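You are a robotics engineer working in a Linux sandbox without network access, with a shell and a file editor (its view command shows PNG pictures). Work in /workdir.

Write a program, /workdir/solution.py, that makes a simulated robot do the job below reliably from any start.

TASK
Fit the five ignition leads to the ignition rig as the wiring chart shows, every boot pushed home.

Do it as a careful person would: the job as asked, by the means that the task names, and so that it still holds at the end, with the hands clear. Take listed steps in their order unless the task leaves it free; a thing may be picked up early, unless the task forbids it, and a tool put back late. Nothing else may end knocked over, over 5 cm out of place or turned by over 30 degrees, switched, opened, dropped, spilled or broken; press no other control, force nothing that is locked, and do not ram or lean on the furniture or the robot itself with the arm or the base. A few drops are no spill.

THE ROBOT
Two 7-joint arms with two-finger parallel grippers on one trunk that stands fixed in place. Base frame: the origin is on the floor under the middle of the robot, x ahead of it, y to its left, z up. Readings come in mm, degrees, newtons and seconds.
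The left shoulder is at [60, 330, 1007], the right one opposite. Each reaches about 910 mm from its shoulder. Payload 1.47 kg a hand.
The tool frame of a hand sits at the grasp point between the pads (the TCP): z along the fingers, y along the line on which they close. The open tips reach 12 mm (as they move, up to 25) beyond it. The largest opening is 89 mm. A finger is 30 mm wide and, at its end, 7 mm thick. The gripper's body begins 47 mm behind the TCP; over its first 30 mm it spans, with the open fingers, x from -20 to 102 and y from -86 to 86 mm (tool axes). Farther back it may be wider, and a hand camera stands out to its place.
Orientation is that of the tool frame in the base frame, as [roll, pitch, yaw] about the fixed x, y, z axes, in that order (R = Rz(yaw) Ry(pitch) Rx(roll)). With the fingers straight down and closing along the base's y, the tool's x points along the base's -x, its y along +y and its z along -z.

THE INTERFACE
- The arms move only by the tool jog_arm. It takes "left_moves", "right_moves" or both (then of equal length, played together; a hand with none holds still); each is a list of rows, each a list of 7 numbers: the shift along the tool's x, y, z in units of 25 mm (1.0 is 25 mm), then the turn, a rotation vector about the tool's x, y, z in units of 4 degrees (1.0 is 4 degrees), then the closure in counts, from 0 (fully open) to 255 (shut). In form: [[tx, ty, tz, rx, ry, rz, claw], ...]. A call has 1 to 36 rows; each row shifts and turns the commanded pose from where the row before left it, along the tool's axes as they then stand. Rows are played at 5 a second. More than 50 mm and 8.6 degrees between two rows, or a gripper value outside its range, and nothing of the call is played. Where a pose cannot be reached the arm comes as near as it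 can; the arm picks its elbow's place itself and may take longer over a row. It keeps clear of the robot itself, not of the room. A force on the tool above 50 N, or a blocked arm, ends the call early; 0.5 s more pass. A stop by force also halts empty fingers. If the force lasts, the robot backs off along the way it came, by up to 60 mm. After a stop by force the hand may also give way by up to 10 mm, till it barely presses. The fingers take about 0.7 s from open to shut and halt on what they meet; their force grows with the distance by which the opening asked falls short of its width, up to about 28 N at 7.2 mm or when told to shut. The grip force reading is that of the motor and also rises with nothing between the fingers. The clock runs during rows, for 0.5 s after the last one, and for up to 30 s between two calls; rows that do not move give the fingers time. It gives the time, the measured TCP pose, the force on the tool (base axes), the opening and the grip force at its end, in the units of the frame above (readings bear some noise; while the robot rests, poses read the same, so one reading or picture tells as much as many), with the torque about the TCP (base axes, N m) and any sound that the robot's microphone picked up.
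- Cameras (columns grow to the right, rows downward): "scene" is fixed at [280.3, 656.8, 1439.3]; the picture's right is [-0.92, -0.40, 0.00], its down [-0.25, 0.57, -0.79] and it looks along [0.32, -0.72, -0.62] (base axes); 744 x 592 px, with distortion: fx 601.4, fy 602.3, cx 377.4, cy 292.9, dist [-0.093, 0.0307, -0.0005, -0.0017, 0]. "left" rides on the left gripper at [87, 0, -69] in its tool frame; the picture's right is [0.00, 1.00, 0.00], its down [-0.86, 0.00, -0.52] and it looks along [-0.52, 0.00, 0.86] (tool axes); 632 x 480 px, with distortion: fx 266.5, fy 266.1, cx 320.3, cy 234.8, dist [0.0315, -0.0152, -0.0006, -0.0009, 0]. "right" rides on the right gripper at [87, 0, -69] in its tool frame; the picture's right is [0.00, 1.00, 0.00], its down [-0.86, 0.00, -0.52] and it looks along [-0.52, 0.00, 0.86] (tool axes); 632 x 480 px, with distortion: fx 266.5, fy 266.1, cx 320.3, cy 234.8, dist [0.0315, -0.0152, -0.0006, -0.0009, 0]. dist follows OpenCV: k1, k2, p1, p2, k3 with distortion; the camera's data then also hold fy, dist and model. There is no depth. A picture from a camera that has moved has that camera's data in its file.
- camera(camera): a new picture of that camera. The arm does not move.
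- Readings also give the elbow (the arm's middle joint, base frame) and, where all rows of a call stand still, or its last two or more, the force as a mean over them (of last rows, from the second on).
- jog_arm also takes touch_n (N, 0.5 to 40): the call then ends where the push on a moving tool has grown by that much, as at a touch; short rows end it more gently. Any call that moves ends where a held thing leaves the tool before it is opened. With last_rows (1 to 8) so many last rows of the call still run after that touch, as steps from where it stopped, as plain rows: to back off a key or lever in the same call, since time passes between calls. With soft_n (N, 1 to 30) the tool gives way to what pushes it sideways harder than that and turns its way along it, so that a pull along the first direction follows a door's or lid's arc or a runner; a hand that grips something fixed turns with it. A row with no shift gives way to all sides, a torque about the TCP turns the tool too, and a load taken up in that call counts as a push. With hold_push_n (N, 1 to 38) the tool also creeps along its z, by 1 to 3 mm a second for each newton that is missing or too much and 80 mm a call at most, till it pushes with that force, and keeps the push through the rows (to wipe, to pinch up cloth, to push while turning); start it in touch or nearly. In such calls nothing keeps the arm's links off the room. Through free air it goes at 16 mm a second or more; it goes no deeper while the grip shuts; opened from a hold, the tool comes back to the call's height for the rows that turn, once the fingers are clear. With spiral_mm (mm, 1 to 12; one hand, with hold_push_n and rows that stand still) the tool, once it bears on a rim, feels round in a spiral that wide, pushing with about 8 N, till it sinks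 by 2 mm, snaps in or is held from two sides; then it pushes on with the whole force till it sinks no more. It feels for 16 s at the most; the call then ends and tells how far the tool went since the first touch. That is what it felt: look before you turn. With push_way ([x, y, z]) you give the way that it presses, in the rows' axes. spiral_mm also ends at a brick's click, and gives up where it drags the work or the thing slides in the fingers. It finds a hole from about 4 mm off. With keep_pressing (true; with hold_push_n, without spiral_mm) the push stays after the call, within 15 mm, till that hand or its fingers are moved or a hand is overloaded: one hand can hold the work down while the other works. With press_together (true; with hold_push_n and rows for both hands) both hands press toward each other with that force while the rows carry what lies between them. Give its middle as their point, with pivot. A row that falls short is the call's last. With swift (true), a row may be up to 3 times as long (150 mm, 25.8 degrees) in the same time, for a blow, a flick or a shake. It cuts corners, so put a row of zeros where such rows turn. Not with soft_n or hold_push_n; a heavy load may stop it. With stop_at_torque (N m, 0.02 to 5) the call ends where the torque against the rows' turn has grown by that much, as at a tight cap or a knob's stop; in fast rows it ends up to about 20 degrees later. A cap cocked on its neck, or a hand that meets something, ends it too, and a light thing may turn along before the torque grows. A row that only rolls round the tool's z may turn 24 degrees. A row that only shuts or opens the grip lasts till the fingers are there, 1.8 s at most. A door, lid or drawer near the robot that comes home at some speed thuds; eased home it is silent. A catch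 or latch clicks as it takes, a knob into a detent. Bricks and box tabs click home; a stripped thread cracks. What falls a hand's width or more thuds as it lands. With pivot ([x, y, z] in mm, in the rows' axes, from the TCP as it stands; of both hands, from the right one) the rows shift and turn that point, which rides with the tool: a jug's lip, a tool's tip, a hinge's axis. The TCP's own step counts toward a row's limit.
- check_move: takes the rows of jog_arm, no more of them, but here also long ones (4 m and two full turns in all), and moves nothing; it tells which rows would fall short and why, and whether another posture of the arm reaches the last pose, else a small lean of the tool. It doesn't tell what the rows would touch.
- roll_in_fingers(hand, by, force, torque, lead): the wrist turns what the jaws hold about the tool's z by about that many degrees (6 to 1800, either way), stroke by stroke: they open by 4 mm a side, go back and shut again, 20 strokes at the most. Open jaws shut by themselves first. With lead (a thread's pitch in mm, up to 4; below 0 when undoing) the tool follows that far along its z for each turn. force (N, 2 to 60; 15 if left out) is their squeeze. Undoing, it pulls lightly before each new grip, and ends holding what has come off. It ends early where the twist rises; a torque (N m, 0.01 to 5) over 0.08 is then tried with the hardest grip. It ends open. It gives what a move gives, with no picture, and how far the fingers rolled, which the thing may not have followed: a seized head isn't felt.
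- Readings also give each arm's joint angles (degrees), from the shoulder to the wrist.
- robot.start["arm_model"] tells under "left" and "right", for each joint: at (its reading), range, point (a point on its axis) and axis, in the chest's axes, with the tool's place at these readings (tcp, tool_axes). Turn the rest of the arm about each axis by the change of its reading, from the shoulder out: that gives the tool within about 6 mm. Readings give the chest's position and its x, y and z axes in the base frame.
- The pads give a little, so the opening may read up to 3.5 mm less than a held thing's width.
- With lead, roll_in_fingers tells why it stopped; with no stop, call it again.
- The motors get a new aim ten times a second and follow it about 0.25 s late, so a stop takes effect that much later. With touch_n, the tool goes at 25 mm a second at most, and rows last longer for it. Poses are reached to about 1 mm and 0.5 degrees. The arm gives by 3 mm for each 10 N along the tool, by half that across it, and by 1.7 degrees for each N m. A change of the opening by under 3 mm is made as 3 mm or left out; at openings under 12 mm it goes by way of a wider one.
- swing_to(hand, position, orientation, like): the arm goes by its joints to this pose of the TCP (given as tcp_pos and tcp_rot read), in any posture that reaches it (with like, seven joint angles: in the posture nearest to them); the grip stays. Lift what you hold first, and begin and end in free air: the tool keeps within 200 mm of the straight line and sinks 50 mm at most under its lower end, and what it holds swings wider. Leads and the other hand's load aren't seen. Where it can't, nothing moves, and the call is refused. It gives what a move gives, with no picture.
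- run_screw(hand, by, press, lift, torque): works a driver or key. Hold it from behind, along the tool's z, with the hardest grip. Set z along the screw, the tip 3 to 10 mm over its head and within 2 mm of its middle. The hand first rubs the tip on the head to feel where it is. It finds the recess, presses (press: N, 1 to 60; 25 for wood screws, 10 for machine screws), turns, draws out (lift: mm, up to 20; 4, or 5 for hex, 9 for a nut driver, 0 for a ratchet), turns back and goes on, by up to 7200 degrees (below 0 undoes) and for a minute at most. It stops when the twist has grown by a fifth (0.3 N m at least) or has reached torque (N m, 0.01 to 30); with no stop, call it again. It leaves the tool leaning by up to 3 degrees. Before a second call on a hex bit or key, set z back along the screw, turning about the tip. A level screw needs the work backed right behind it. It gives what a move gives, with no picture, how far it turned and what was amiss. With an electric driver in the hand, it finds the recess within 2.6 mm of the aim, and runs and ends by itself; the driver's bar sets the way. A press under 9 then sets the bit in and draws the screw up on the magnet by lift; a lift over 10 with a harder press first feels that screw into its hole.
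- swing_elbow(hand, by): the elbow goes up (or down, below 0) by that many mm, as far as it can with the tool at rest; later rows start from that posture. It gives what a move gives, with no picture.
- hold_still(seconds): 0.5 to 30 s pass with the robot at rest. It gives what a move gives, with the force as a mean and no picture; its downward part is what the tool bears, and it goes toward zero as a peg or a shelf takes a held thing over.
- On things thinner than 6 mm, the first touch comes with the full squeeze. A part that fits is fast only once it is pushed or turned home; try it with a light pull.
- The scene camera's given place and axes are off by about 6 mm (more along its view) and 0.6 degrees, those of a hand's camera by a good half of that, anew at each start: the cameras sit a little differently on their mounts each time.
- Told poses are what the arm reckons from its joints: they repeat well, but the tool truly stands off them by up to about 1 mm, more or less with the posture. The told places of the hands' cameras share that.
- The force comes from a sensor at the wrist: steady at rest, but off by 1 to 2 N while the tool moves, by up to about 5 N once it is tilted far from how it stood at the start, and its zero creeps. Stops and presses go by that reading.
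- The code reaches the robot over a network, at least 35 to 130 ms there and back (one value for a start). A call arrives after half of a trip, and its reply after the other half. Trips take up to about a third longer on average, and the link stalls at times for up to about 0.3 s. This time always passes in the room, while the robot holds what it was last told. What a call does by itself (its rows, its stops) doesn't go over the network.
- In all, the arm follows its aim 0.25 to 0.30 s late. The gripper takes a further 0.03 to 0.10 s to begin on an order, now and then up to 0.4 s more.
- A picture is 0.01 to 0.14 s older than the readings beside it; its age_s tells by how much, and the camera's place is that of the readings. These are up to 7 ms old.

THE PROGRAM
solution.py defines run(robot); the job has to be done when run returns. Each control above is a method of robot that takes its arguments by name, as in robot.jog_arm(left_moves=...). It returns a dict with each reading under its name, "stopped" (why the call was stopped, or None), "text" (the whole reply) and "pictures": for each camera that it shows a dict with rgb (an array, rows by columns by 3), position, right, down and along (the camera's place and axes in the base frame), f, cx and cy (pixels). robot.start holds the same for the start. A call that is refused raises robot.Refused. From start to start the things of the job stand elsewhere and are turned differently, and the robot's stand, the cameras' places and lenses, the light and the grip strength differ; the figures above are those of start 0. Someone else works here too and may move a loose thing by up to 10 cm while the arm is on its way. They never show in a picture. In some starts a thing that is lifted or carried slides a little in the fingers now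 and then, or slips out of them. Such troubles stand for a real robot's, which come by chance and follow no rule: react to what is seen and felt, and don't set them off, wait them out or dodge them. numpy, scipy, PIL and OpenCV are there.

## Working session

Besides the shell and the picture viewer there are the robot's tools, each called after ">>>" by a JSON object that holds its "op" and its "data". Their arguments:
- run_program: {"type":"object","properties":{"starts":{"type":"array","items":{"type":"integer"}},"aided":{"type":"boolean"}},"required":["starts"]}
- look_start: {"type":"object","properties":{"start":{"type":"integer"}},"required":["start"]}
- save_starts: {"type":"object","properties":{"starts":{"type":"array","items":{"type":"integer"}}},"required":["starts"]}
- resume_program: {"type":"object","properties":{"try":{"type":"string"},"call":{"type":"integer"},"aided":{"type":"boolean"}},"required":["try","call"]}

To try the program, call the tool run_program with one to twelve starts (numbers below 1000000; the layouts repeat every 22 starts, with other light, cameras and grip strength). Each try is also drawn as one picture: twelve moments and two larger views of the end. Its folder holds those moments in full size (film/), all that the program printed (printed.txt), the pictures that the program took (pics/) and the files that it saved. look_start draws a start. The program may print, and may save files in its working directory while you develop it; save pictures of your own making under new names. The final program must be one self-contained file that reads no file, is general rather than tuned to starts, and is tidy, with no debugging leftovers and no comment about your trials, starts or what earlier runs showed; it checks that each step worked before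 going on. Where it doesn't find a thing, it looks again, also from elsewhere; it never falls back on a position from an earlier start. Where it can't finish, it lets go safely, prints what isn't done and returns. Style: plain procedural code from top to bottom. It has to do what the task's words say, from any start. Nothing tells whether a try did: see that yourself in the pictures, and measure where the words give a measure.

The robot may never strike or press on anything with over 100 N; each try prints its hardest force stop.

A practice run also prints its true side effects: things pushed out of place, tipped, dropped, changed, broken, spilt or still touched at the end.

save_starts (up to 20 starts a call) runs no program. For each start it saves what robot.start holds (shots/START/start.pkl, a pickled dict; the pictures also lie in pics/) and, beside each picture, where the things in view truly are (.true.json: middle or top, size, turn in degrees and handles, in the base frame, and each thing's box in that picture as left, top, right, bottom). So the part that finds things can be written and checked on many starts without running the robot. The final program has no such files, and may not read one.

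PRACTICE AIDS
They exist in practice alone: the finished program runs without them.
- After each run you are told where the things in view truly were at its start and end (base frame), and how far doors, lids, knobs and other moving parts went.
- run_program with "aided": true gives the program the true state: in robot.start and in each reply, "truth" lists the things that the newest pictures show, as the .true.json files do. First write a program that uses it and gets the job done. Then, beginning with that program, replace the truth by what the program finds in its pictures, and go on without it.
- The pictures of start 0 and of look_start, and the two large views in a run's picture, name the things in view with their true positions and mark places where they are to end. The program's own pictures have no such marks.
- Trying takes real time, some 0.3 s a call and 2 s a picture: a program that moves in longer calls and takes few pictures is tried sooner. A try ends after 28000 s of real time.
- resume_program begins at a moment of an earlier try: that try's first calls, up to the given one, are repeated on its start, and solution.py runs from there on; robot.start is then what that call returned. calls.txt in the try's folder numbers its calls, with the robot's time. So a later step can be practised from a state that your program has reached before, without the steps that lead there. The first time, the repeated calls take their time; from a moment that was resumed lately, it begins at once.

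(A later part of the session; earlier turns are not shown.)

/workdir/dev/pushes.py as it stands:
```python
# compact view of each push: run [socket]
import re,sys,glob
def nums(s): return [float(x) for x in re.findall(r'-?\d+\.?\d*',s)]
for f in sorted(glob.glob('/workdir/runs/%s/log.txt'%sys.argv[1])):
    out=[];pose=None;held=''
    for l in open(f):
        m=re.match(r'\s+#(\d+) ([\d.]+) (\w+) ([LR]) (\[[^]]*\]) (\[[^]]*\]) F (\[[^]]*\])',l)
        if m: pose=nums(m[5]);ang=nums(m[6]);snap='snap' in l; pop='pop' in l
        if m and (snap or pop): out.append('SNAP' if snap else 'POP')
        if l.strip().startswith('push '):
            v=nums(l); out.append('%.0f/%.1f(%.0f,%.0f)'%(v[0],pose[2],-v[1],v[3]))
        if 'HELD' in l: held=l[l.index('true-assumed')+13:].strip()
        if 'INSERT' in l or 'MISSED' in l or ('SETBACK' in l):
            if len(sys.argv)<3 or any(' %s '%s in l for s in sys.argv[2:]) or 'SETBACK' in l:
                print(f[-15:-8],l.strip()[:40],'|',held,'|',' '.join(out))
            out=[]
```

```bash
cd /workdir && python dev/pushes.py '016_start7[0-5]' | cut -c1-330
```

```text
start70 INSERT C 0.0 [1.1 0.1 0.4] [-1.9  2.4 -4 | [-0.1  0.4  0.1] yaw 91.0 tilt 91 | 4/22.9(1,0) 4/23.0(5,1) 5/23.0(7,2) 7/22.9(6,1) 8/23.0(8,2) 8/23.2(12,4) 9/22.9(14,3) 9/23.0(15,3) SNAP 13/23.1(12,1)
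start70 MISSED 4 0.0 | [1.1 0.1 0.9] yaw -90.0 tilt 90 | 3/17.6(4,2) 3/17.8(9,3) 3/18.0(12,4)
start70 MISSED 4 -3.0 | [0.7 0.4 0.5] yaw -90.0 tilt 90 | 1/14.5(0,0) 1/14.6(4,1) 1/14.6(9,3) 1/14.7(12,2) 1/14.8(16,3)
start70 INSERT 4 3.0 [1.6 0.3 0.9] [-2.5 -1.8 -2 | [0.5 0.5 0.7] yaw -90.0 tilt 90 | 2/19.6(0,0) 2/19.9(4,-0) 3/19.2(6,-1) 7/18.3(2,-2) 8/18.4(4,-3) 10/18.3(4,-1) 12/18.2(4,-1) 14/18.5(4,-1) 15/18.1(8,2) 15/18.6(10,1) 16/18.5(13,1) 16/18.6(15,2) 20/18.4(13,1) SNAP 21/18.6(13,0)
start70 INSERT B 0.0 [0.2 0.2 0.8] [-3.9  2.9 -3 | [ 0.5 -0.1  0.1] yaw 87.0 tilt 89 | 4/19.0(3,1) 5/19.0(5,2) 7/18.9(4,0) 7/19.0(7,1) 8/19.1(9,2) 9/19.0(11,3) 9/19.1(14,3) 9/19.2(17,4) 10/19.3(18,3) 10/19.3(21,2) 11/19.3(24,3) SNAP 12/19.3(26,2)
start70 MISSED 3 0.0 | [0.7 0.4 0.1] yaw -89.0 tilt 90 | 3/17.0(2,1) 3/17.2(8,4) 4/17.4(10,3) 4/17.5(13,5)
start70 MISSED 3 -3.0 | [0.9 0.4 0.4] yaw -90.0 tilt 90 | 2/13.9(1,-0) 2/13.9(6,2) 2/14.0(8,2) 2/14.1(13,5)
start70 INSERT 3 3.0 [2.1 0.3 0.8] [-2.7 -0.5 -2 | [ 0.7  0.6 -0.2] yaw -91.0 tilt 89 | 3/18.9(4,-0) 4/18.0(5,-1) 8/17.8(2,-3) 8/17.7(6,-1) 11/17.9(5,-2) 13/17.6(5,-2) 14/17.7(7,-1) 15/17.8(10,1) 16/18.0(12,2) 16/18.0(16,3) 16/18.2(18,3) 17/18.3(21,4) SNAP 21/18.3(14,-1)
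start70 INSERT D 0.0 [0.7 0.1 0.1] [-2.8  1.8 -3 | [ 0.2  0.2 -0.5] yaw 90.0 tilt 90 | 4/19.2(0,-0) 4/19.3(5,2) 4/19.2(6,1) 7/18.8(5,0) 7/18.9(8,1) 8/19.4(12,3) 8/19.5(14,2) 9/19.6(16,3) SNAP 13/19.2(12,1)
start70 MISSED 2 0.0 | [0.3 0.5 0.4] yaw -90.0 tilt 90 | 3/18.2(2,1) 3/18.3(8,4) 3/18.5(9,3) 3/18.9(14,5)
start70 MISSED 2 -3.0 | [-0.1  0.4  0.2] yaw -91.0 tilt 90 | 1/15.5(1,-0) 1/15.5(6,3) 1/15.6(8,2) 1/15.5(13,4)
start70 INSERT 2 3.0 [ 1.6 -0.2  0.8] [-3.3 -2.4 | [ 0.2  0.3 -0.2] yaw -91.0 tilt 89 | 1/21.3(1,0) 1/21.3(5,2) 3/19.9(4,-1) 6/19.2(2,-3) 7/19.3(4,-3) 9/19.0(7,0) 10/19.3(5,-1) 13/19.2(6,-1) 14/19.3(8,1) 15/19.4(10,1) 15/19.2(13,2) 16/19.4(16,4) 16/19.5(19,3) 17/19.6(22,4) 17/19.7(25,4) 19/19.9(24,2) 20/19.7(25,3) SNAP 20/19.7(3
start70 INSERT A 0.0 [1.2 0.2 0.3] [-2.5  2.2 -3 | [-0.4  0.1  0.1] yaw 91.0 tilt 90 | 2/18.7(-1,0) 3/18.7(2,1) 4/18.8(4,2) 7/19.0(5,2) 7/18.8(7,3) 8/18.9(8,2) 8/18.9(12,4) 9/19.0(14,4) 9/19.5(15,2) 12/19.3(14,2) SNAP 14/19.2(14,2)
start70 MISSED 1 0.0 | [0.1 0.1 0.5] yaw -91.0 tilt 90 | 4/17.2(-0,0) 4/17.2(6,3) 4/17.5(9,4) 4/17.7(12,5) 4/18.3(15,6)
start70 MISSED 1 -3.0 | [ 0.3  0.5 -0.4] yaw -92.0 tilt 89 | 2/13.9(0,-0) 2/13.8(5,2) 2/13.9(10,3) 2/13.9(12,2)
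start70 INSERT 1 3.0 [ 0.7 -0.1  1. ] [-1.7 -0.8 | [ 0.3  0.  -0.1] yaw -91.0 tilt 89 | 4/19.2(3,-1) 6/18.5(1,-3) 8/18.7(3,-2) 10/18.5(4,-2) 12/18.6(4,-1) 14/18.6(4,-1) 15/18.4(7,1) 16/18.5(10,3) 17/18.7(10,2) 18/18.9(12,2) 19/18.8(14,1) SNAP 20/18.8(16,2)
start70 INSERT middle 0.0 [1.7 0.1 0.4] [-3.3  2 | [-0.5 -0.  -0.1] yaw -90.0 tilt 90 | 4/18.0(3,1) 5/18.2(6,2) 6/18.3(8,3) 8/18.4(6,0) 8/18.5(10,2) 8/18.4(12,3) 9/18.6(15,3) 10/18.7(19,4) 10/18.8(20,3) SNAP 14/18.5(16,1)
start70 MISSED coil 0.0 | [ 0.4 -0.3 -1.7] yaw 67.0 tilt 83 | 2/18.2(0,0) 2/18.3(5,3) 2/19.1(10,10) 4/19.6(6,2) 5/19.7(10,4) 5/20.0(14,4) 5/20.0(15,3) 6/19.7(17,2) 7/19.7(22,4) 7/19.9(24,3) 7/19.9(28,4) 7/19.8(32,6) 7/19.8(33,4) 7/19.5(36,4) 8/19.4(38,4) 8/19.4(38,4) 9/18.8(39,4) 9/18.5(39,4) 10/18.2(38,3) 10/18.1(39,4) 11/17.8(
start70 INSERT coil -3.0 [ 3.4  0.1 -2.1] [-2.6  | [ 3.   0.6 -2.5] yaw 84.0 tilt 87 | 4/14.8(-0,-0) 4/14.9(5,2) 6/15.7(5,2) 7/15.5(8,4) 9/15.7(7,2) 10/15.8(10,3) 10/15.8(13,4) 10/16.0(17,5) 10/16.1(18,5) 11/16.1(21,5) 11/16.2(23,4) SNAP 16/16.2(18,-0)
start71 INSERT C 0.0 [-0.1  0.4  0.4] [-2.9  1.4 | [ 0.1 -0.5  0.3] yaw 91.0 tilt 90 | 2/18.1(-0,0) 3/18.2(3,1) 4/18.1(4,1) 5/18.1(6,2) 7/18.4(5,0) 8/18.5(9,2) 8/18.6(11,2) 9/18.4(14,4) 9/18.7(16,4) SNAP 12/18.5(13,1)
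start71 INSERT 4 0.0 [1.2 0.2 0.6] [-5.4 -0.7 -7 | [0.6 0.1 0.4] yaw -90.0 tilt 90 | 3/18.3(-0,0) 5/18.5(0,1) 6/18.5(3,2) 7/18.5(6,3) 8/18.9(8,3) 8/18.8(10,3) 12/19.0(5,-0) 13/18.7(6,0) 14/18.8(9,1) 14/18.9(13,3) 14/19.0(15,3) 16/19.3(19,4) 16/19.4(21,4) 16/19.5(24,4) 16/19.6(28,4) 16/19.7(31,4) 16/19.7(34,6) 17/19.3(35,2) 18/19
start71 INSERT B 0.0 [0.  0.3 1.1] [-4.5  2.6 -2 | [ 0.2 -0.8  0.4] yaw 89.0 tilt 90 | 3/18.2(4,2) 4/18.3(7,3) 6/18.6(6,2) 6/18.7(8,2) 7/18.5(12,4) 7/18.7(14,4) 8/18.9(16,4) 8/18.9(18,4) 8/19.1(21,4) 9/19.2(24,4) SNAP 12/19.1(22,1)
start71 MISSED 3 0.0 | [ 0.3 -0.5  1.2] yaw -89.0 tilt 90 | 2/17.5(0,1) 2/17.4(5,3) 2/17.8(8,4) 3/17.9(12,5) 3/18.0(14,4)
start71 MISSED 3 -3.0 | [-0.3 -0.2  0.5] yaw -92.0 tilt 89 | 1/13.7(0,0) 1/13.9(4,1) 1/13.7(9,4) 1/13.7(13,4)
start71 INSERT 3 3.0 [1.1 0.2 1.2] [-4.6  0.2 -4 | [0.7 0.1 0.5] yaw -91.0 tilt 89 | 3/19.2(4,-1) 6/18.4(2,-2) 7/18.6(4,-2) 8/18.5(7,-0) 10/18.4(5,-1) 13/18.5(5,-0) 14/18.4(6,-0) 14/18.5(10,3) 15/18.5(13,3) 16/18.9(17,4) 16/18.8(20,4) 16/18.9(22,4) 17/19.0(24,3) 18/19.1(23,3) SNAP 20/19.1(25,2)
start71 INSERT D 0.0 [-0.4  0.4  0.4] [-2.5  2.8 | [-0.  -0.6  0.9] yaw -90.0 tilt 90 | 1/18.2(-0,0) 3/18.4(2,1) 4/18.5(4,2) 5/18.3(4,2) 7/18.4(6,2) 7/18.6(8,2) 8/18.6(11,3) 9/18.9(13,3) 10/18.6(13,3) SNAP 12/18.7(13,1)
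start71 INSERT 2 0.0 [ 1.4  0.3 -1.1] [-2.5  0.2 | [ 0.6  0.  -0.7] yaw -96.0 tilt 93 | 3/17.2(0,-2) 3/17.2(5,-0) 6/16.6(3,-3) 8/16.5(4,-2) 8/16.5(8,0) 12/16.5(4,-1) 13/16.6(4,-1) 13/16.6(10,3) 13/16.8(13,3) 14/16.9(17,4) 15/17.2(17,3) 16/17.2(19,3) 16/17.3(23,5) SNAP 21/17.2(16,0)
start71 INSERT A 0.0 [-0.1  0.1  0.2] [-1.3  2.9 | [0.1 0.1 0.8] yaw 90.0 tilt 90 | 3/19.8(0,0) 3/19.9(5,2) 4/20.1(7,2) 6/20.1(6,1) 7/20.1(9,2) 7/20.4(12,3) 8/20.5(14,4) 8/20.4(17,4) 9/20.5(19,3) SNAP 12/20.6(14,0)
start71 INSERT 1 0.0 [1.2 0.2 1.2] [-4.9  0.9 -4 | [ 0.4 -0.3  0.6] yaw -90.0 tilt 90 | 4/17.4(-0,-0) 3/17.5(5,3) 4/17.8(8,3) 4/18.0(10,4) 9/18.3(4,1) 11/18.4(4,-1) 14/18.3(4,0) 15/18.3(6,2) 15/18.4(7,1) 16/18.3(10,3) 17/18.5(13,4) 17/18.6(16,3) 17/18.4(18,3) 19/18.6(20,4) 20/18.6(22,3) SNAP 20/18.6(24,2)
start71 INSERT middle 0.0 [-0.   0.7  0.8] [-1.9 | [-0.6  0.4  0.5] yaw -90.0 tilt 90 | 2/18.5(-0,-0) 4/18.6(2,1) 4/18.5(4,1) 7/18.4(4,1) 8/18.7(6,2) 9/18.6(9,3) 9/18.7(10,2) 10/18.8(13,4) SNAP 12/19.0(11,1)
start71 MISSED coil 0.0 | [ 1.9 -0.6 -0.4] yaw -80.0 tilt 84 | 3/18.4(1,0) 3/18.4(5,2) 6/19.5(5,4) 6/19.6(8,4) 7/19.5(10,4) 8/19.4(11,3) 8/19.5(14,3) 8/19.5(17,4) 8/19.6(20,4) 8/19.7(24,4) 8/19.9(28,4) 8/20.0(32,4) 8/20.1(36,6) 8/20.1(36,3) 8/19.7(40,5) 9/19.5(40,5) 9/19.6(39,4) 10/19.3(39,4) 10/19.1(39,4) 10/18.8(40,4) 11/18.4(
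start71 MISSED coil -3.0 | [ 3.2 -0.7 -1.3] yaw -82.0 tilt 87 | 4/15.0(1,0) 4/15.0(4,2) 4/15.2(9,5) 4/15.5(12,5)
start71 MISSED coil 3.0 | [ 3.3  0.  -1.2] yaw -90.0 tilt 90 | 3/20.7(2,-0) 3/20.7(8,3) 3/20.8(11,3) 3/20.9(14,3)
start71 MISSED coil -6.0 | [ 4.  -0.1 -0.8] yaw -90.0 tilt 90 | 3/11.4(1,-0) 3/11.5(5,2) 3/11.5(8,2) 3/11.5(12,3)
start71 MISSED coil 6.0 | [ 4.  -0.4 -0.9] yaw -90.0 tilt 90 | 3/24.0(3,1) 3/24.0(8,4) 3/24.1(11,4) 3/24.1(14,4)
start71 SETBACK the boot did not go into socket  | [ 4.1  0.  -1.5] yaw -90.0 tilt 90 | 
start71 MISSED coil 0.0 | [ 2.5 -0.  -1.3] yaw -79.0 tilt 82 | 4/20.1(2,3) 5/20.2(3,3) 6/20.3(4,2) 6/20.3(8,4) 6/20.5(10,3) 7/20.5(14,5) 8/20.5(15,4) 8/20.6(20,5) 8/20.4(21,4) 8/20.4(25,4) 8/20.5(29,4) 9/20.6(32,4) 9/20.5(33,3) 9/20.4(38,5) 9/20.4(39,4) 9/20.1(40,5) 9/20.1(39,5) 9/20.0(40,6) 9/19.9(41,6)
start71 SETBACK an arm fell short of its goal | [ 3.5  0.2 -1.3] yaw -79.0 tilt 83 | 
start71 MISSED coil 0.0 | [ 1.6 -0.2 -1.8] yaw -80.0 tilt 82 | 3/18.1(-0,0) 3/18.1(5,2) 5/19.5(6,4) 5/19.6(7,3) 6/19.3(10,4) 7/19.6(13,4) 8/19.5(14,3) 8/19.5(18,4) 8/19.6(22,4) 8/19.5(24,5) 8/19.6(27,5) 8/19.6(30,5) 8/19.6(34,5) 8/19.5(38,5) 8/19.5(39,4) 9/19.4(40,5) 9/19.5(40,5) 9/19.4(39,4) 10/19.0(40,5) 10/18.8(40,4) 10/18.8(
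start71 INSERT coil -3.0 [ 3.1  0.5 -1.1] [-4.3  | [ 3.2  0.5 -2. ] yaw -80.0 tilt 84 | 4/15.0(2,1) 4/15.2(6,3) 4/15.5(10,5) 6/16.8(5,-0) 9/16.6(6,2) 10/16.8(9,4) 11/16.9(12,4) 11/17.0(14,4) 11/17.1(18,5) 12/17.2(20,5) 12/17.2(23,5) 12/17.2(25,4) 13/17.2(27,4) 14/17.1(30,3) SNAP 15/17.2(31,2)
start72 MISSED C 0.0 | [ 1.2  0.  -3.7] yaw 125.0 tilt 119 | 5/18.1(-0,0) 7/18.4(1,1) 7/18.5(5,3) 7/18.7(7,4) 8/19.2(9,4) 8/19.4(13,5) 12/21.1(11,4) 12/21.2(14,5) 12/21.3(18,4) 12/21.3(22,6) 12/21.5(25,6) 12/21.5(28,6) 12/21.6(32,6) 12/21.5(35,5) 12/21.4(36,4) 12/21.2(39,4) 12/20.8(40,4) 13/20.3(41,4) 15/17.1(36,-3) 15/17.0(38,0
start72 MISSED C -3.0 | [ 7.2 -0.3 -8.3] yaw 150.0 tilt 136 | 5/15.5(1,-0) 7/15.8(0,-0) 9/15.8(1,-0) 11/15.9(0,0) 13/15.8(0,-0) 15/15.6(0,0) 17/15.3(0,-0) 18/15.8(3,1) 19/15.8(7,2) 18/15.7(10,3) 18/15.6(14,3) 18/15.5(20,4) 18/15.0(23,4) 18/14.9(25,4) 18/15.0(28,4) 18/15.0(33,7) 18/15.1(36,6) 18/15.1(40,5) 18/15.2(43,5)
start72 SETBACK an arm fell short of its goal | [ 7.6  0.2 -8.7] yaw 152.0 tilt 140 | 
start72 MISSED C 0.0 | [-0.  -0.1 -2.3] yaw 114.0 tilt 99 | 1/19.9(1,-0) 1/19.9(5,2) 1/19.6(9,3) 1/19.2(13,4)
start72 MISSED C -3.0 | [-0.3 -0.2 -2.5] yaw 114.0 tilt 99 | 1/16.9(0,-0) 1/16.9(5,2) 1/16.8(8,2) 1/16.7(12,4)
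start72 MISSED C 3.0 | [ 0.4  0.3 -2.3] yaw 113.0 tilt 98 | 1/21.9(1,-0) 1/21.9(5,1) 1/21.7(9,2) 1/21.6(13,4)
start72 INSERT C -6.0 [ 1.7 -0.4 -1.5] [-8.1  2. | [ 0.7  0.1 -2.4] yaw 112.0 tilt 98 | 3/14.1(-0,-1) 3/14.2(5,2) 3/14.7(7,3) 4/14.8(10,3) 4/14.9(12,4) 5/15.1(16,4) 6/15.2(18,5) 7/15.4(19,4) 7/15.7(19,3) 7/15.8(25,6) 7/16.0(28,6) 8/16.1(31,6) 8/16.2(32,5) 8/16.6(35,4) 9/16.7(37,4) 9/17.0(38,4) 9/17.2(39,6) 10/17.3(38,5) 11/17.4(
start72 MISSED 4 0.0 | [1.1 0.3 0.5] yaw -89.0 tilt 90 | 3/21.1(-0,0) 3/21.3(4,2) 3/21.5(9,4) 4/22.0(9,3) 4/22.3(14,5)
start72 MISSED 4 -3.0 | [ 0.8 -0.2  0.7] yaw -91.0 tilt 90 | 2/19.5(0,0) 2/19.7(5,2) 2/19.9(10,4) 2/20.1(11,3) 2/20.5(14,5)
start72 MISSED 4 3.0 | [ 1.2 -0.   0.4] yaw -89.0 tilt 90 | 2/24.8(1,0) 2/24.9(5,2) 2/24.8(8,2) 2/24.8(13,4)
start72 MISSED 4 -6.0 | [ 0.4 -0.3  0.4] yaw -91.0 tilt 90 | 2/16.1(0,-0) 2/16.1(5,2) 2/16.2(9,3) 2/16.3(12,3)
start72 MISSED 4 6.0 | [0.8 0.1 0.5] yaw -91.0 tilt 90 | 1/27.5(0,0) 2/27.5(4,0) 2/27.6(8,2) 2/27.6(12,4)
start72 SETBACK the boot did not go into socket  | [ 0.7 -0.3  1. ] yaw -89.0 tilt 90 | 
start72 INSERT 4 0.0 [2.3 0.4 0.8] [-5.6 -2.2 -3 | [ 1.   0.2 -0.5] yaw -90.0 tilt 90 | 5/17.8(0,0) 7/18.1(2,1) 8/18.2(4,1) 8/18.1(6,2) 9/18.3(8,2) 11/18.2(6,1) 14/18.1(6,1) 15/18.4(7,0) 15/18.4(10,2) 16/18.4(14,3) 16/18.4(17,4) 17/18.6(19,4) 17/18.9(23,4) 17/18.9(25,5) 18/18.9(28,5) 18/18.9(27,2) 20/18.9(27,1) SNAP 21/18.9(30,2
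start72 SETBACK the lead slipped out of the righ | [ 1.   0.2 -0.5] yaw -90.0 tilt 90 | 
start72 MISSED B 0.0 | [-0.1  0.1 -2.9] yaw -68.0 tilt 100 | -0/17.5(0,-0) -0/17.5(5,2) -0/17.3(8,2) -0/17.0(13,3)
start72 MISSED B -3.0 | [-1.1  0.7 -2.6] yaw -67.0 tilt 100 | 0/14.0(1,-1) 0/13.5(5,1) 1/13.7(9,2) 1/13.7(13,2)
start72 MISSED B 3.0 | [-0.6  0.3 -2.2] yaw -68.0 tilt 100 | -0/19.2(0,-0) -0/19.3(5,2) -0/19.2(8,1) -0/19.2(14,3)
start72 MISSED B -6.0 | [-0.2  0.2 -2.4] yaw -68.0 tilt 100 | 2/11.0(0,-0) 2/11.1(5,1) 2/11.2(7,2) 3/11.5(12,4) 3/11.8(14,3) 4/12.0(18,5) 5/12.1(18,3) 5/12.1(23,5) 6/12.4(27,5) 6/12.7(27,5) 6/12.9(30,5) 6/13.0(35,5) 7/13.3(35,4) 7/13.4(39,6) 7/13.6(42,5)
start72 SETBACK an arm fell short of its goal | [-0.8  0.9 -1.8] yaw -75.0 tilt 96 | 
start72 INSERT B 0.0 [ 1.  -0.4 -1. ] [-3.3  1.6 | [ 0.4 -0.2 -0.1] yaw -82.0 tilt 94 | 1/18.6(0,-0) 1/18.6(5,2) 4/16.6(3,-2) 4/16.6(5,-1) 5/16.6(7,0) 7/16.9(8,0) 7/17.0(12,2) 8/16.8(15,4) 8/16.9(17,3) 8/17.0(20,4) 9/17.4(22,4) 10/17.4(24,3) SNAP 13/17.6(21,2)
start72 MISSED 3 0.0 | [ 1.8 -0.2  0.9] yaw 91.0 tilt 91 | 4/16.9(3,1) 4/17.1(8,4) 4/17.4(12,4) 4/17.8(16,5)
start72 MISSED 3 -3.0 | [1.5 0.2 0.7] yaw 90.0 tilt 90 | 2/13.6(1,-0) 2/13.5(5,0) 2/13.6(10,4) 2/13.7(13,4)
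start72 INSERT 3 3.0 [ 2.5 -0.1  0.5] [-3.4 -0.9 | [ 1.3 -0.4  0.3] yaw 90.0 tilt 90 | 3/19.5(2,0) 4/19.2(5,-0) 4/18.4(6,-0) 8/17.9(3,-2) 9/17.8(5,-1) 10/18.0(8,0) 14/17.9(4,-2) 15/18.0(6,-1) 16/17.8(9,2) 16/18.0(12,2) 17/18.1(14,2) 17/18.3(19,4) 18/18.5(21,4) SNAP 22/18.1(13,-1)
start72 MISSED D 0.0 | [ 0.9 -0.1 -1.1] yaw -75.0 tilt 96 | 2/17.9(0,0) 2/17.8(5,2) 2/17.8(9,3) 2/17.7(14,5)
start72 INSERT D -3.0 [ 2.3 -0.5 -1.1] [-4.   1. | [ 0.8  0.  -1.4] yaw -77.0 tilt 96 | 4/14.5(2,-1) 5/14.6(7,2) 5/14.8(9,2) 6/14.8(12,2) 7/15.0(13,3) 8/15.2(15,3) 8/15.4(19,5) 9/15.2(21,4) 9/15.4(23,4) 10/15.7(26,5) 10/15.8(30,5) 10/16.1(29,3) 11/16.3(30,3) 12/16.4(35,5) SNAP 13/16.6(35,4)
start72 INSERT 2 0.0 [2.  0.1 0.9] [-4.6 -1.6 -5 | [1.3 0.2 0.3] yaw 91.0 tilt 91 | 4/22.1(-0,-0) 6/22.0(0,0) 8/22.1(3,1) 8/22.2(6,1) 9/22.4(9,3) 12/22.5(6,1) 14/22.5(6,-0) 15/22.5(9,2) 16/22.6(12,3) 16/22.7(15,4) 16/22.7(18,4) 16/22.9(20,4) 17/23.1(24,5) 17/23.2(26,5) 17/23.3(30,4) 19/23.3(27,1) SNAP 21/23.5(29,2)
start72 SETBACK the lead does not lie free | [1.3 0.2 0.3] yaw 91.0 tilt 91 | 
start72 SETBACK the lead does not lie free | [1.3 0.2 0.3] yaw 91.0 tilt 91 | 
start72 SETBACK the fingers missed the lead | [1.3 0.2 0.3] yaw 91.0 tilt 91 | 
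start72 INSERT A 0.0 [ 1.3 -0.4  0.6] [-4.3  2.1 | [-0.5  0.1  0.1] yaw 91.0 tilt 90 | 3/17.9(0,-0) 3/18.0(5,2) 4/18.2(8,4) 7/18.3(7,1) 7/18.4(8,2) 7/18.6(12,3) 8/18.6(15,3) 8/18.6(17,4) 9/18.6(21,4) 9/18.7(21,3) SNAP 14/18.8(16,-0)
start72 INSERT 1 0.0 [2.  0.3 1.1] [-2.5 -0.9 -3 | [0.9 0.1 0.1] yaw -89.0 tilt 90 | 4/16.7(0,0) 4/16.9(5,3) 4/17.4(10,6) 8/17.6(3,0) 9/17.8(6,1) 11/17.6(4,-0) 14/17.8(4,0) 15/17.7(6,1) 15/17.8(9,2) 16/17.7(13,4) 17/17.9(15,4) 17/18.3(16,3) SNAP 21/18.2(11,0)
start72 INSERT middle 0.0 [ 3.2 -0.7  0.3] [-2.7 | [-1.4  0.1  0.2] yaw -90.0 tilt 90 | 5/18.5(2,1) 6/18.8(4,2) 6/18.8(6,2) 9/18.8(6,1) 9/18.9(8,2) 10/19.0(12,4) 10/19.2(14,3) 11/19.2(16,3) 11/19.2(18,4) SNAP 15/19.0(14,0)
start72 MISSED coil 0.0 | [-0.   0.8 -1.4] yaw 60.0 tilt 82 | 2/18.2(0,0) 2/18.2(7,3) 5/19.5(7,4) 5/19.6(10,4) 5/19.8(11,3) 6/19.8(15,4) 6/19.6(19,4) 7/19.6(21,4) 7/19.8(23,3) 7/19.8(29,5) 7/19.8(32,3) 7/19.3(36,5) 8/19.2(39,4) 8/19.2(40,2) 9/18.5(43,2)
start72 MISSED coil -3.0 | [ 1.5  0.6 -1.9] yaw 73.0 tilt 85 | 2/14.9(1,-0) 2/14.8(6,2) 2/14.7(10,4) 2/14.5(14,4)
start72 MISSED coil 3.0 | [ 1.   0.5 -1.3] yaw 71.0 tilt 84 | 4/18.8(2,-2) 5/18.7(7,0) 6/18.6(9,1) 6/18.6(12,2) 7/18.7(14,1) 8/18.6(16,2) 8/18.7(21,2) 8/18.8(27,4) 8/18.9(31,4) 8/19.0(34,4) 8/19.0(35,3) 9/18.6(38,4) 10/18.1(41,2)
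start72 SETBACK an arm fell short of its goal | [ 2.6  0.4 -1.3] yaw 80.0 tilt 86 | 
start72 MISSED coil 0.0 | [ 0.6  0.5 -1.7] yaw 37.0 tilt 78 | 3/19.3(0,-0) 4/20.6(4,4) 4/20.5(6,4) 4/20.5(10,6) 5/20.9(13,4) 5/20.9(15,5) 6/20.9(18,6) 6/21.1(22,5) 6/21.1(24,6) 6/21.2(27,4) 6/21.3(32,6) 6/21.4(36,5) 6/21.5(39,5) 6/21.5(39,6) 6/21.5(39,5) 6/21.4(41,6) 7/21.4(42,8)
start72 SETBACK an arm fell short of its goal | [ 0.6  0.4 -1.9] yaw 44.0 tilt 78 | 
start72 MISSED coil 0.0 | [ 1.   0.  -1.8] yaw 47.0 tilt 79 | 2/17.3(0,-0) 2/17.5(4,1) 2/17.7(10,3) 2/17.8(12,4)
start72 MISSED coil -3.0 | [ 0.9  0.1 -1.6] yaw 48.0 tilt 79 | 1/14.6(0,0) 1/14.6(5,2) 1/14.6(9,2) 1/14.6(13,4)
start72 MISSED coil 3.0 | [ 0.4  0.4 -1.7] yaw 48.0 tilt 78 | 4/20.4(-2,-1) 4/20.6(3,2) 4/20.7(7,3) 4/20.8(10,3) 5/20.7(12,4)
start72 MISSED coil -6.0 | [ 0.9  0.4 -1. ] yaw 48.0 tilt 78 | 1/11.7(1,-0) 1/11.7(5,2) 1/11.8(9,2) 1/11.7(14,4)
start72 MISSED coil 6.0 | [ 1.1  0.8 -1.8] yaw 49.0 tilt 78 | 1/23.3(0,0) 1/23.2(6,2) 1/22.6(6,0) 4/20.9(5,-1) 4/20.8(9,-0) 4/20.6(13,2) 5/20.6(15,2) 6/20.6(19,3) 6/20.6(23,4) 6/20.8(27,5) 6/20.8(28,4) 6/20.9(32,5) 6/21.0(36,5) 6/20.9(40,6) 7/21.0(41,6) 7/21.1(40,6) 7/21.0(41,7)
start72 SETBACK an arm fell short of its goal | [ 0.5  0.4 -1.3] yaw 49.0 tilt 78 | 
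start72 MISSED coil 0.0 | [ 1.3  0.8 -2.1] yaw 43.0 tilt 79 | 2/18.6(0,-0) 2/18.6(6,2) 2/18.7(9,3) 2/18.7(13,5)
start72 MISSED coil -3.0 | [ 1.1 -0.  -2.1] yaw 41.0 tilt 79 | 2/15.4(0,-0) 2/15.4(6,2) 2/15.5(10,3) 2/15.5(14,5)
start72 MISSED coil 3.0 | [ 0.9  0.5 -1.8] yaw 43.0 tilt 78 | 4/21.0(3,0) 4/21.0(7,2) 5/20.9(9,2) 5/21.0(13,3) 6/21.1(16,4) 6/21.3(19,4) 6/21.3(20,4) 6/21.4(24,4) 6/21.4(30,6) 7/21.5(32,5) 7/21.6(35,6) 7/21.6(38,4) 7/21.6(41,6) 7/21.6(41,6)
start72 SETBACK an arm fell short of its goal | [ 0.7  0.7 -2.1] yaw 44.0 tilt 78 | 
start72 INSERT coil 0.0 [ 1.6 -0.4  0.1] [-5.4   | [ 0.9  0.4 -0. ] yaw 105.0 tilt 94 | 4/17.2(4,-2) 4/17.2(6,-1) 5/17.1(8,0) 5/17.2(12,2) 7/17.6(12,2) 7/17.7(15,3) 8/17.8(18,4) 8/18.1(23,6) 9/18.1(24,5) 9/18.3(28,5) 10/18.4(30,5) 12/18.5(27,2) SNAP 14/18.6(27,1)
start73 INSERT C 0.0 [ 0.7 -0.6  0.5] [-4.9  1.5 | [-0.6  1.3  0. ] yaw 90.0 tilt 90 | 3/20.6(0,-0) 3/20.6(5,2) 3/20.5(7,3) 4/20.6(10,4) 6/20.8(8,2) 7/20.9(11,3) 7/21.1(13,3) 7/21.1(15,2) 8/21.2(20,4) 8/21.3(21,3) 9/21.4(24,4) 9/21.5(25,3) SNAP 13/21.3(21,1)
start73 MISSED 4 0.0 | [ 0.4 -0.5  0.9] yaw -92.0 tilt 89 | 2/21.4(-0,0) 2/21.2(5,3) 2/21.5(7,2) 3/21.8(12,5) 3/22.2(14,6)
start73 MISSED 4 -3.0 | [0.2 0.3 0.6] yaw -92.0 tilt 89 | 1/18.0(0,-0) 1/18.0(4,1) 1/17.9(8,3) 1/17.9(12,3)
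start73 INSERT 4 3.0 [0.5 0.6 1.3] [-2.   0.7 -0 | [ 0.6 -0.2  0.7] yaw -94.0 tilt 89 | 3/23.4(3,-1) 6/22.9(2,-2) 7/22.9(3,-2) 10/22.7(3,-1) 12/22.6(4,-1) 14/22.8(4,-1) 14/22.7(6,-0) 15/22.8(9,1) 16/22.8(11,2) 18/22.9(10,2) SNAP 20/23.0(10,1)
start73 INSERT B 0.0 [ 1.  -0.5  0. ] [-4.4  1.4 | [ 0.3  0.4 -0.3] yaw 90.0 tilt 90 | 3/18.2(3,1) 4/18.0(5,2) 4/18.6(7,2) 7/18.4(7,1) 7/18.4(9,2) 8/18.4(11,1) 8/18.5(13,2) 9/18.8(15,2) 9/18.7(20,4) SNAP 13/18.4(13,-1)
start73 INSERT 3 0.0 [0.3 0.8 0.7] [-3.  -0.5 -2 | [ 0.7 -0.1  0.5] yaw -89.0 tilt 90 | 3/17.3(4,2) 3/17.8(9,5) 8/18.0(2,-0) 9/18.0(3,0) 12/18.1(3,-1) 14/18.0(3,-0) 15/18.1(6,2) 15/18.3(8,2) 16/18.2(12,3) 18/18.2(10,2) SNAP 20/18.4(10,0)
start73 SETBACK the lead slipped out of the righ | [ 0.7 -0.1  0.5] yaw -89.0 tilt 90 | 
start73 INSERT D 0.0 [ 1.1 -0.7  0.6] [-2.1  0.5 | [-0.1  0.9  0.5] yaw 91.0 tilt 90 | 1/18.0(0,0) 1/18.2(5,3) 2/18.2(8,4) 4/18.8(6,2) 7/18.8(5,1) 7/18.8(8,2) 8/18.9(11,4) 8/19.2(13,3) 8/19.3(14,3) 9/19.2(19,5) SNAP 13/19.2(13,-0)
start73 INSERT 2 0.0 [0.2 0.3 0.2] [-4.3  0.6 -3 | [-0.3  0.6  0. ] yaw -89.0 tilt 90 | 3/17.5(-0,0) 3/17.7(5,3) 3/17.8(8,4) 3/18.0(9,3) 8/18.4(6,-0) 10/18.1(4,0) 12/17.9(3,-2) 14/18.1(6,1) 14/17.9(9,1) 15/17.9(12,3) 15/18.2(15,4) 16/18.3(18,4) SNAP 20/18.1(14,2)
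start73 INSERT A 0.0 [ 1.6 -0.5  0.3] [-4.2  1.  | [ 0.8  0.8 -0.4] yaw 90.0 tilt 90 | 4/18.9(3,1) 4/18.8(5,1) 5/19.1(7,1) 8/19.0(6,0) 8/19.0(9,2) 9/19.1(11,3) 9/19.2(13,2) 10/19.3(17,4) 10/19.4(18,3) SNAP 14/19.4(15,1)
start73 MISSED 1 0.0 | [ 0.5 -0.4  0.9] yaw -92.0 tilt 89 | 2/16.6(0,0) 2/16.8(5,4) 2/16.9(7,2) 2/17.1(12,5) 2/17.4(14,5)
start73 MISSED 1 -3.0 | [0.4 0.4 0.2] yaw -93.0 tilt 89 | 0/13.2(1,-0) 0/13.2(6,2) 0/13.2(8,2) 0/13.2(13,4)
start73 INSERT 1 3.0 [1.6 0.5 0.7] [-8.   0.3 -7 | [ 0.3 -0.4 -0.1] yaw -92.0 tilt 89 | 4/18.2(2,-2) 6/18.2(3,-2) 7/18.1(6,-1) 10/18.0(4,-0) 11/18.0(4,-1) 13/18.0(6,1) 13/18.2(9,1) 14/18.3(14,3) 14/18.3(16,4) 14/18.4(18,4) 15/18.5(22,4) 15/18.5(26,4) 15/18.5(29,4) 16/18.5(34,6) 16/18.4(34,3) 17/18.5(35,3) 18/18.4(37,4) 19/18.0(3
start73 INSERT middle 0.0 [ 1.1 -0.6  0.3] [-1.8 | [-0.5 -1.4  0.6] yaw -89.0 tilt 90 | 4/17.7(2,1) 5/17.7(4,2) 8/17.6(4,2) 8/17.7(5,0) 9/17.9(9,2) 9/17.9(10,2) 10/17.9(12,4) SNAP 13/18.0(9,0)
start73 MISSED coil 0.0 | [ 1.4  1.4 -0.8] yaw 60.0 tilt 82 | 2/18.5(0,0) 2/18.5(5,3) 2/18.7(7,2) 2/19.0(12,5)
start73 MISSED coil -3.0 | [-0.1  1.2 -1. ] yaw 60.0 tilt 82 | 1/14.4(1,0) 1/14.6(4,1) 1/14.5(8,3) 1/14.3(12,4) 1/14.3(17,5)
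start73 INSERT coil 3.0 [ 3.4 -0.4 -1.1] [-2.4 - | [ 0.7  1.1 -1.4] yaw 60.0 tilt 82 | 4/20.6(4,-1) 4/20.6(5,0) 5/20.5(10,2) 5/20.6(12,2) 6/20.4(14,3) 6/20.6(17,2) 7/20.5(19,4) 7/20.5(23,4) 8/20.6(26,4) 8/20.6(30,4) 8/20.6(32,5) 8/20.6(36,5) 8/20.6(38,4) 8/20.3(40,5) 9/19.8(39,3) 9/19.6(39,3) 10/18.9(39,4) 11/18.5(39,4) 12/18.0(
start74 INSERT C 0.0 [1.2 0.1 0.6] [-2.5  0.6 -4 | [ 0.2 -0.6 -0.5] yaw 90.0 tilt 90 | 4/19.3(1,0) 4/19.4(5,2) 4/19.5(8,2) 7/19.3(7,2) 7/19.4(10,2) 8/19.4(12,3) 8/19.7(16,3) 9/19.7(18,3) 9/20.0(23,5) 10/20.2(25,4) SNAP 14/20.0(19,0)
start74 INSERT 4 0.0 [2.5 0.8 0.8] [-4.3 -2.6 -4 | [ 0.9 -0.8  0.5] yaw -89.0 tilt 90 | 4/17.9(3,1) 4/18.0(9,4) 4/18.2(11,4) 8/18.2(6,0) 9/18.3(8,1) 11/18.4(6,-1) 14/18.3(6,-0) 15/18.4(9,1) 16/18.5(12,2) 16/18.6(15,2) 16/18.7(18,4) 17/18.9(20,3) 17/19.0(24,4) 18/19.1(27,4) 18/19.2(29,3) SNAP 22/18.9(25,1)
start74 INSERT B 0.0 [ 2.2 -0.1  0.1] [-2.7  0.9 | [ 0.6  0.2 -0.5] yaw 91.0 tilt 90 | 4/17.7(2,1) 5/17.5(5,1) 6/18.0(6,1) 8/17.8(8,2) 9/17.8(10,2) 10/18.0(13,2) 10/18.1(16,3) 10/18.3(18,3) SNAP 14/18.0(13,0)
start74 INSERT 3 0.0 [1.5 0.4 0.7] [-4.4 -1.8 -2 | [-0.  -0.6 -0.1] yaw -89.0 tilt 90 | 5/17.8(-0,0) 6/18.0(2,2) 8/18.1(4,2) 9/18.2(7,3) 9/18.3(8,2) 12/18.1(6,-0) 14/18.4(6,1) 15/18.5(8,2) 15/18.4(12,2) 16/18.5(15,3) 17/19.1(19,4) 17/19.1(21,4) 17/19.0(24,3) 18/18.7(26,3) SNAP 20/18.7(24,1)
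start74 INSERT D 0.0 [0.7 0.2 0.8] [-1.5  0.4 -2 | [ 0.9  0.3 -0.2] yaw 90.0 tilt 90 | 3/18.2(-1,2) 3/18.3(2,2) 5/18.6(4,3) 7/18.4(3,2) 8/18.6(5,2) 9/18.5(9,3) 9/18.6(11,2) 12/18.7(10,2) SNAP 13/18.7(10,1)
start74 MISSED 2 0.0 | [ 0.6 -0.3  0. ] yaw 90.0 tilt 90 | 4/18.4(0,0) 4/18.5(5,2) 4/18.8(10,3) 4/19.0(13,4)
start74 MISSED 2 -3.0 | [ 0.2 -0.7  0.5] yaw 92.0 tilt 89 | 2/15.2(0,0) 2/15.3(5,2) 2/15.3(10,4) 2/15.1(12,4)
start74 INSERT 2 3.0 [2.4 0.3 0.5] [-2.7 -2.3 -2 | [ 0.5 -1.1  0.6] yaw 91.0 tilt 90 | 3/19.8(3,-0) 3/19.7(6,-1) 7/19.0(2,-4) 9/19.0(4,-3) 12/18.9(4,-2) 14/18.8(4,-3) 15/18.8(6,-1) 16/19.0(10,1) 17/19.1(12,2) 18/19.0(16,3) 20/18.8(12,1) SNAP 22/18.9(14,2)
start74 INSERT A 0.0 [ 1.1 -0.1 -0.4] [-2.4  0.7 | [ 0.5 -0.4  0.3] yaw -97.0 tilt 93 | 4/17.0(-0,-0) 4/17.1(3,0) 5/17.1(5,2) 7/17.1(5,1) 8/17.2(7,2) 9/17.1(10,3) 9/17.2(14,3) 10/17.5(17,3) 10/17.6(20,4) SNAP 14/17.5(15,1)
start74 MISSED 1 0.0 | [ 0.3 -0.8 -0.3] yaw -90.0 tilt 90 | 4/17.3(4,2) 4/17.5(9,4) 4/17.7(14,5)
start74 MISSED 1 -3.0 | [-0.2 -0.7  0.6] yaw -90.0 tilt 90 | 2/14.2(1,-0) 1/14.3(7,3) 2/14.4(10,3) 2/14.0(15,4)
start74 INSERT 1 3.0 [2.1 0.5 0.8] [-4.2 -1.  -4 | [-0.1 -0.3  0.3] yaw -90.0 tilt 90 | 2/20.5(0,0) 2/20.5(6,2) 2/20.6(10,3) 4/18.8(7,-1) 8/18.0(4,-3) 8/18.3(7,-2) 9/18.5(10,-0) 13/18.1(5,-2) 14/18.2(6,-1) 15/18.1(11,2) 16/18.4(14,3) 16/18.6(18,3) 16/18.7(21,3) 17/18.7(25,4) 17/18.8(27,4) SNAP 21/18.6(20,1)
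start74 INSERT middle 0.0 [ 2.  -0.4  0.6] [-2.  | [-1.7  0.1 -0.2] yaw -90.0 tilt 90 | 3/18.0(-0,1) 4/18.2(2,1) 6/18.4(4,2) 8/18.4(4,2) 8/18.4(6,2) 9/18.5(8,2) 10/18.6(11,3) 12/18.6(10,2) SNAP 14/18.5(10,1)
start74 MISSED coil 0.0 | [ 0.9  0.2 -1. ] yaw 65.0 tilt 83 | 2/17.4(0,0) 2/17.6(5,3) 2/17.9(10,4) 3/18.4(12,5)
start74 MISSED coil -3.0 | [ 0.9 -0.1 -1.4] yaw 65.0 tilt 83 | 1/14.8(0,-1) 1/14.8(5,1) 1/14.7(10,3) 1/14.5(14,4)
start74 INSERT coil 3.0 [ 3.8  0.  -1.1] [-7.9 - | [ 0.7  0.2 -0.6] yaw 65.0 tilt 82 | 4/19.6(2,0) 4/19.6(6,0) 5/19.4(10,2) 6/19.4(13,2) 6/19.5(14,2) 7/19.4(17,3) 8/19.4(22,4) 8/19.7(25,4) 8/19.7(31,6) 8/19.9(34,5) 8/19.9(35,5) 8/19.5(39,4) 8/19.2(40,4) 9/18.8(40,4) 10/18.0(40,4) 11/17.7(40,3) 12/17.6(40,3) 13/17.2(40,3) 14/17.1
start75 INSERT C 0.0 [ 1.4 -0.3 -1.3] [-4.4  2.5 | [ 0.7  0.3 -1.1] yaw -88.0 tilt 94 | 1/17.9(0,-0) 1/17.9(6,2) 2/17.4(7,-1) 4/16.0(4,-3) 5/16.2(9,0) 5/16.3(13,2) 7/16.3(10,-0) 7/16.5(14,2) 8/16.5(19,4) 9/16.5(22,4) 9/16.8(23,3) 10/16.9(24,2) 10/17.0(29,4) SNAP 13/17.4(25,1)
start75 INSERT 4 0.0 [ 2.3 -0.5  0.9] [-5.1 -0.3 | [1.9 0.3 1. ] yaw -91.0 tilt 90 | 5/18.3(1,0) 7/18.4(2,1) 8/18.5(4,1) 8/18.7(7,2) 11/18.6(4,-0) 13/18.5(5,1) 15/18.7(7,1) 15/18.8(9,2) 16/19.0(14,4) 16/19.1(16,5) 17/19.1(18,5) 17/19.3(21,5) 17/19.4(25,4) SNAP 22/19.3(19,0)
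start75 INSERT B 0.0 [ 0.9 -0.4  0.7] [-1.4  2.5 | [-0.2  0.4  0.6] yaw 91.0 tilt 90 | 3/17.9(-0,0) 3/17.9(3,1) 4/18.1(5,3) 6/18.1(4,2) 7/18.1(6,1) 8/18.1(9,2) 8/18.1(11,3) 9/18.2(13,2) 12/18.3(12,2) SNAP 13/18.4(11,1)
start75 INSERT 3 0.0 [ 0.7 -0.   0.8] [-2.1 -1.4 | [0.9 0.1 0.8] yaw -90.0 tilt 90 | 3/17.6(3,1) 3/17.8(8,3) 5/18.4(2,-4) 10/17.9(3,1) 12/17.9(3,1) 14/18.0(3,1) 14/18.1(6,1) 15/18.2(8,1) 16/18.4(13,3) 16/18.4(14,3) SNAP 20/18.2(10,0)
start75 INSERT D 0.0 [ 1.4 -0.3  0.6] [-5.5  1.3 | [0.1 0.3 1. ] yaw 90.0 tilt 90 | 2/18.7(0,-0) 3/18.7(2,1) 4/18.5(7,3) 4/18.7(9,3) 5/18.9(11,3) 7/18.9(10,2) 8/19.0(13,2) 8/19.0(15,3) 8/19.1(19,3) 9/19.2(22,4) 9/19.3(24,4) 10/19.8(27,4) SNAP 14/19.2(21,1)
start75 INSERT 2 0.0 [ 2.2 -0.1  0.7] [-2.2 -1.2 | [ 1.7 -0.3  0.8] yaw -90.0 tilt 90 | 5/18.2(-0,0) 7/18.3(2,1) 8/18.2(4,2) 8/18.0(7,3) 9/18.0(9,2) 13/17.9(5,-1) 14/17.9(6,-0) 15/18.0(9,1) 16/18.2(14,3) 16/18.4(16,2) 17/18.4(20,4) 17/18.7(21,3) SNAP 22/18.7(15,-1)
start75 INSERT A 0.0 [ 0.8 -0.3  0.8] [-2.8  1.9 | [-0.  -0.4  0.8] yaw 90.0 tilt 90 | 2/17.2(0,0) 2/17.4(4,2) 2/17.6(7,3) 5/18.2(8,3) 6/18.5(6,2) 7/18.4(9,3) 8/18.5(12,4) 8/18.6(14,3) 8/18.7(15,2) 9/19.0(19,3) 9/18.8(22,4) SNAP 13/18.8(17,1)
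start75 MISSED 1 0.0 | [ 1.5  0.  -1.4] yaw -77.0 tilt 96 | 1/16.7(-0,0) 1/17.1(4,0) 1/16.9(10,4) 1/16.8(15,4)
start75 MISSED 1 -3.0 | [ 1.1 -0.3 -1.6] yaw -76.0 tilt 96 | 2/14.1(3,-0) 4/12.7(6,-1) 5/12.4(3,-3) 6/12.3(9,0) 7/12.4(11,1) 8/12.5(15,3) 8/12.9(19,5) 8/13.1(20,4) 9/13.2(25,6) 10/13.4(25,5) 10/13.7(27,3) 11/14.0(29,2) 12/14.2(31,4) 13/14.3(34,4) 14/14.6(35,3) 14/14.6(36,2) 15/14.9(41,4) 16/15.0(42,3)
start75 MISSED 1 3.0 | [ 1.2 -0.4 -1.2] yaw -85.0 tilt 92 | 1/20.3(1,-0) 1/20.3(6,2) 1/20.3(9,2) 1/20.3(15,4)
start75 MISSED 1 -6.0 | [1.1 0.2 0.2] yaw -89.0 tilt 91 | 1/10.9(0,0) 1/11.0(6,2) 1/11.1(9,3) 1/11.1(14,5)
start75 MISSED 1 6.0 | [ 1.1  0.3 -0.1] yaw -89.0 tilt 91 | 2/24.0(-0,0) 1/24.0(6,2) 2/23.9(10,4) 1/24.0(15,4)
start75 SETBACK the boot did not go into socket  | [ 1.3 -0.3 -0.1] yaw -90.0 tilt 90 | 
start75 SETBACK no red lead can be taken | [ 1.3 -0.3 -0.1] yaw -90.0 tilt 90 | POP
start75 SETBACK no red lead can be taken | [ 1.3 -0.3 -0.1] yaw -90.0 tilt 90 | 
start75 SETBACK no red lead can be taken | [ 1.3 -0.3 -0.1] yaw -90.0 tilt 90 | 
start75 SETBACK no red lead can be taken | [ 1.3 -0.3 -0.1] yaw -90.0 tilt 90 | 
start75 SETBACK no red lead can be taken | [ 1.3 -0.3 -0.1] yaw -90.0 tilt 90 | 
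start75 SETBACK no red lead can be taken | [ 1.3 -0.3 -0.1] yaw -90.0 tilt 90 | 
start75 SETBACK no red lead can be taken | [ 1.3 -0.3 -0.1] yaw -90.0 tilt 90 | 
start75 SETBACK no red lead can be taken | [ 1.3 -0.3 -0.1] yaw -90.0 tilt 90 | 
start75 SETBACK no red lead can be taken | [ 1.3 -0.3 -0.1] yaw -90.0 tilt 90 | 
start75 SETBACK no red lead can be taken | [ 1.3 -0.3 -0.1] yaw -90.0 tilt 90 | 
start75 SETBACK no red lead can be taken | [ 1.3 -0.3 -0.1] yaw -90.0 tilt 90 | 
start75 SETBACK no red lead can be taken | [ 1.3 -0.3 -0.1] yaw -90.0 tilt 90 | 
```

```bash
cd /workdir && cd dev && python t34.py
```

```text
(np.float64(0.0), 8.0) 71 [ 0.31 -0.01 -0.5 ] [1.15 0.9  1.01] [0.75 0.43]
(np.float64(0.0), 9.0) 52 [ 0.15 -0.11 -0.4 ] [1.39 1.12 0.93] [0.66 0.41]
(np.float64(180.0), 8.0) 12 [-0.84  1.95  2.62] [1.4  1.74 1.33] [0.96 0.55]
0 8 0 42 mean [ 0.61  0.1   0.19 -0.24 -0.24  0.28] std [0.35 0.48 0.45 0.54 0.54 0.18]
0 8 1 29 mean [-0.5  -1.31  0.91 -1.17  0.07  1.25] std [0.87 0.91 0.63 0.88 3.85 1.22]
0 9 0 48 mean [ 0.28  0.08  0.11 -0.75 -0.39  0.5 ] std [0.37 0.44 0.48 0.62 0.72 0.36]
0 9 1 4 mean [ 0.17 -0.86  0.54 -0.83  1.07  0.5 ] std [0.59 0.37 0.24 0.6  2.84 0.5 ]
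180 8 0 11 mean [ 2.74 -0.19 -1.8   0.73 -0.42  1.29] std [0.62 0.65 0.64 0.88 0.54 0.77]
180 8 1 1 mean [ 4.04  0.3  -4.3  -0.3  -5.1   0.77] std [0. 0. 0. 0. 0. 0.]
[[ -5.    -0.76  -0.3    0.89  -0.37  -1.22   0.45   0.     8.    -0.01  -0.24   4.14]
 [ -3.    -0.57  -0.64   0.83  -0.95  -1.02   0.1    0.     9.     0.28   0.06   2.33]
 [ -7.    -1.26  -1.21   0.36  -0.37  -1.81   1.65   0.     8.    -1.01  -1.08   5.74]
 [  4.     1.26  -0.8    1.39  -0.03   3.62   0.53   0.     8.    -0.8   -0.68  -2.74]
 [ -6.    -0.01  -1.65   2.13  -0.77  -0.11   2.02   0.     8.    -1.05  -1.11   5.89]
 [ -7.    -0.35  -1.13   1.89  -0.6   -1.05   1.48   0.     8.    -0.75  -0.83   6.65]
 [  3.     0.96  -0.44   0.71  -0.67   2.46   0.13   0.     9.     0.2   -0.11  -2.14]
 [ -6.    -0.53  -2.15   1.08  -2.05  -1.96   0.22   0.     8.    -0.25  -0.06   5.47]
 [ -8.    -1.16  -2.75   1.77  -2.68  -1.71   0.33   0.     8.    -0.29  -0.28   6.64]
 [ -8.    -1.29  -2.26   1.91  -1.8   -1.37   0.53   0.     8.    -0.69  -0.52   6.71]
 [ 29.     0.69  -0.59   0.19  -4.06  14.67   6.31   0.     8.    -0.44   0.98 -28.41]
 [  9.     0.06  -0.49   0.16  -0.25   5.75   0.71   0.     8.    -0.63  -0.59  -8.84]
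 [ 10.     0.73  -0.37   1.14  -0.31   6.98   0.66   0.     8.    -0.52  -0.38  -9.67]
 [  4.     0.72  -0.37  -0.3   -0.46   1.73   0.11   0.     8.     0.04  -0.11  -3.38]
 [  6.     0.    -0.22   0.35  -1.02   3.42   0.47   0.     8.     0.63   0.21  -5.8 ]
 [ -8.    -0.64  -1.07   1.35  -0.18  -1.62   1.57   0.     8.    -1.15  -1.08   7.16]
 [-12.    -1.98  -2.45   1.    -1.09  -2.9    3.12   0.     8.    -1.82  -1.58   9.72]
 [-11.    -1.31  -2.61   1.51  -1.41  -2.46   2.65   0.     8.    -1.65  -1.45   9.59]
 [-11.    -1.59  -2.36   1.99  -1.7   -2.21   2.07   0.     8.    -1.09  -1.11   9.41]
 [  4.     0.2   -0.01   0.01  -0.99   1.72   0.55   0.     8.     0.89   0.61  -4.1 ]
 [ -8.    -0.97  -1.95   0.76  -1.56  -2.23   1.85   0.     8.    -0.62  -0.88   6.83]
 [  3.     1.13   0.58   0.37  -0.52   0.83   0.71   0.     8.     1.08   0.6   -1.87]
 [ -7.    -0.96  -1.51   1.1   -1.03  -1.76   0.56   0.     8.    -0.66  -0.57   6.04]
 [  4.     0.26  -0.29   0.74  -0.73   2.81   0.15   0.     8.     0.36   0.22  -4.04]
 [  6.     0.47  -1.43   0.23  -1.68   5.01   0.43   0.     9.     0.03  -0.38  -5.73]
 [ -5.    -0.2   -0.91   0.4   -0.02  -2.17   1.34   0.     9.    -1.05  -1.04   4.7 ]
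 [ -3.     0.35  -0.57   0.63  -0.39  -0.71   0.71   0.     8.    -0.24  -0.49   3.25]
 [ -4.    -0.99  -1.22   0.35  -1.31  -0.99   0.67   0.     8.     0.05  -0.32   2.91]
 [ -8.    -1.12  -2.02   0.52  -1.45  -2.5    1.22   0.     8.    -0.8   -0.81   6.78]
 [ -9.    -1.08  -2.52   0.87  -2.39  -3.17   0.95   0.     8.    -0.46  -0.55   8.12]
 [-10.    -1.48  -2.03   0.5   -1.38  -3.41   1.42   0.     8.    -1.01  -0.91   8.52]
 [ -9.    -0.87  -1.55   0.42  -0.8   -3.13   1.84   0.     8.    -1.08  -1.05   8.13]
 [-10.    -1.48  -2.21   1.23  -2.27  -3.06   0.82   0.     8.    -0.28  -0.41   8.32]
 [ -4.     4.04   0.3   -4.3   -0.3   -5.1    0.77 180.     8.     0.6    0.87   0.14]]
```

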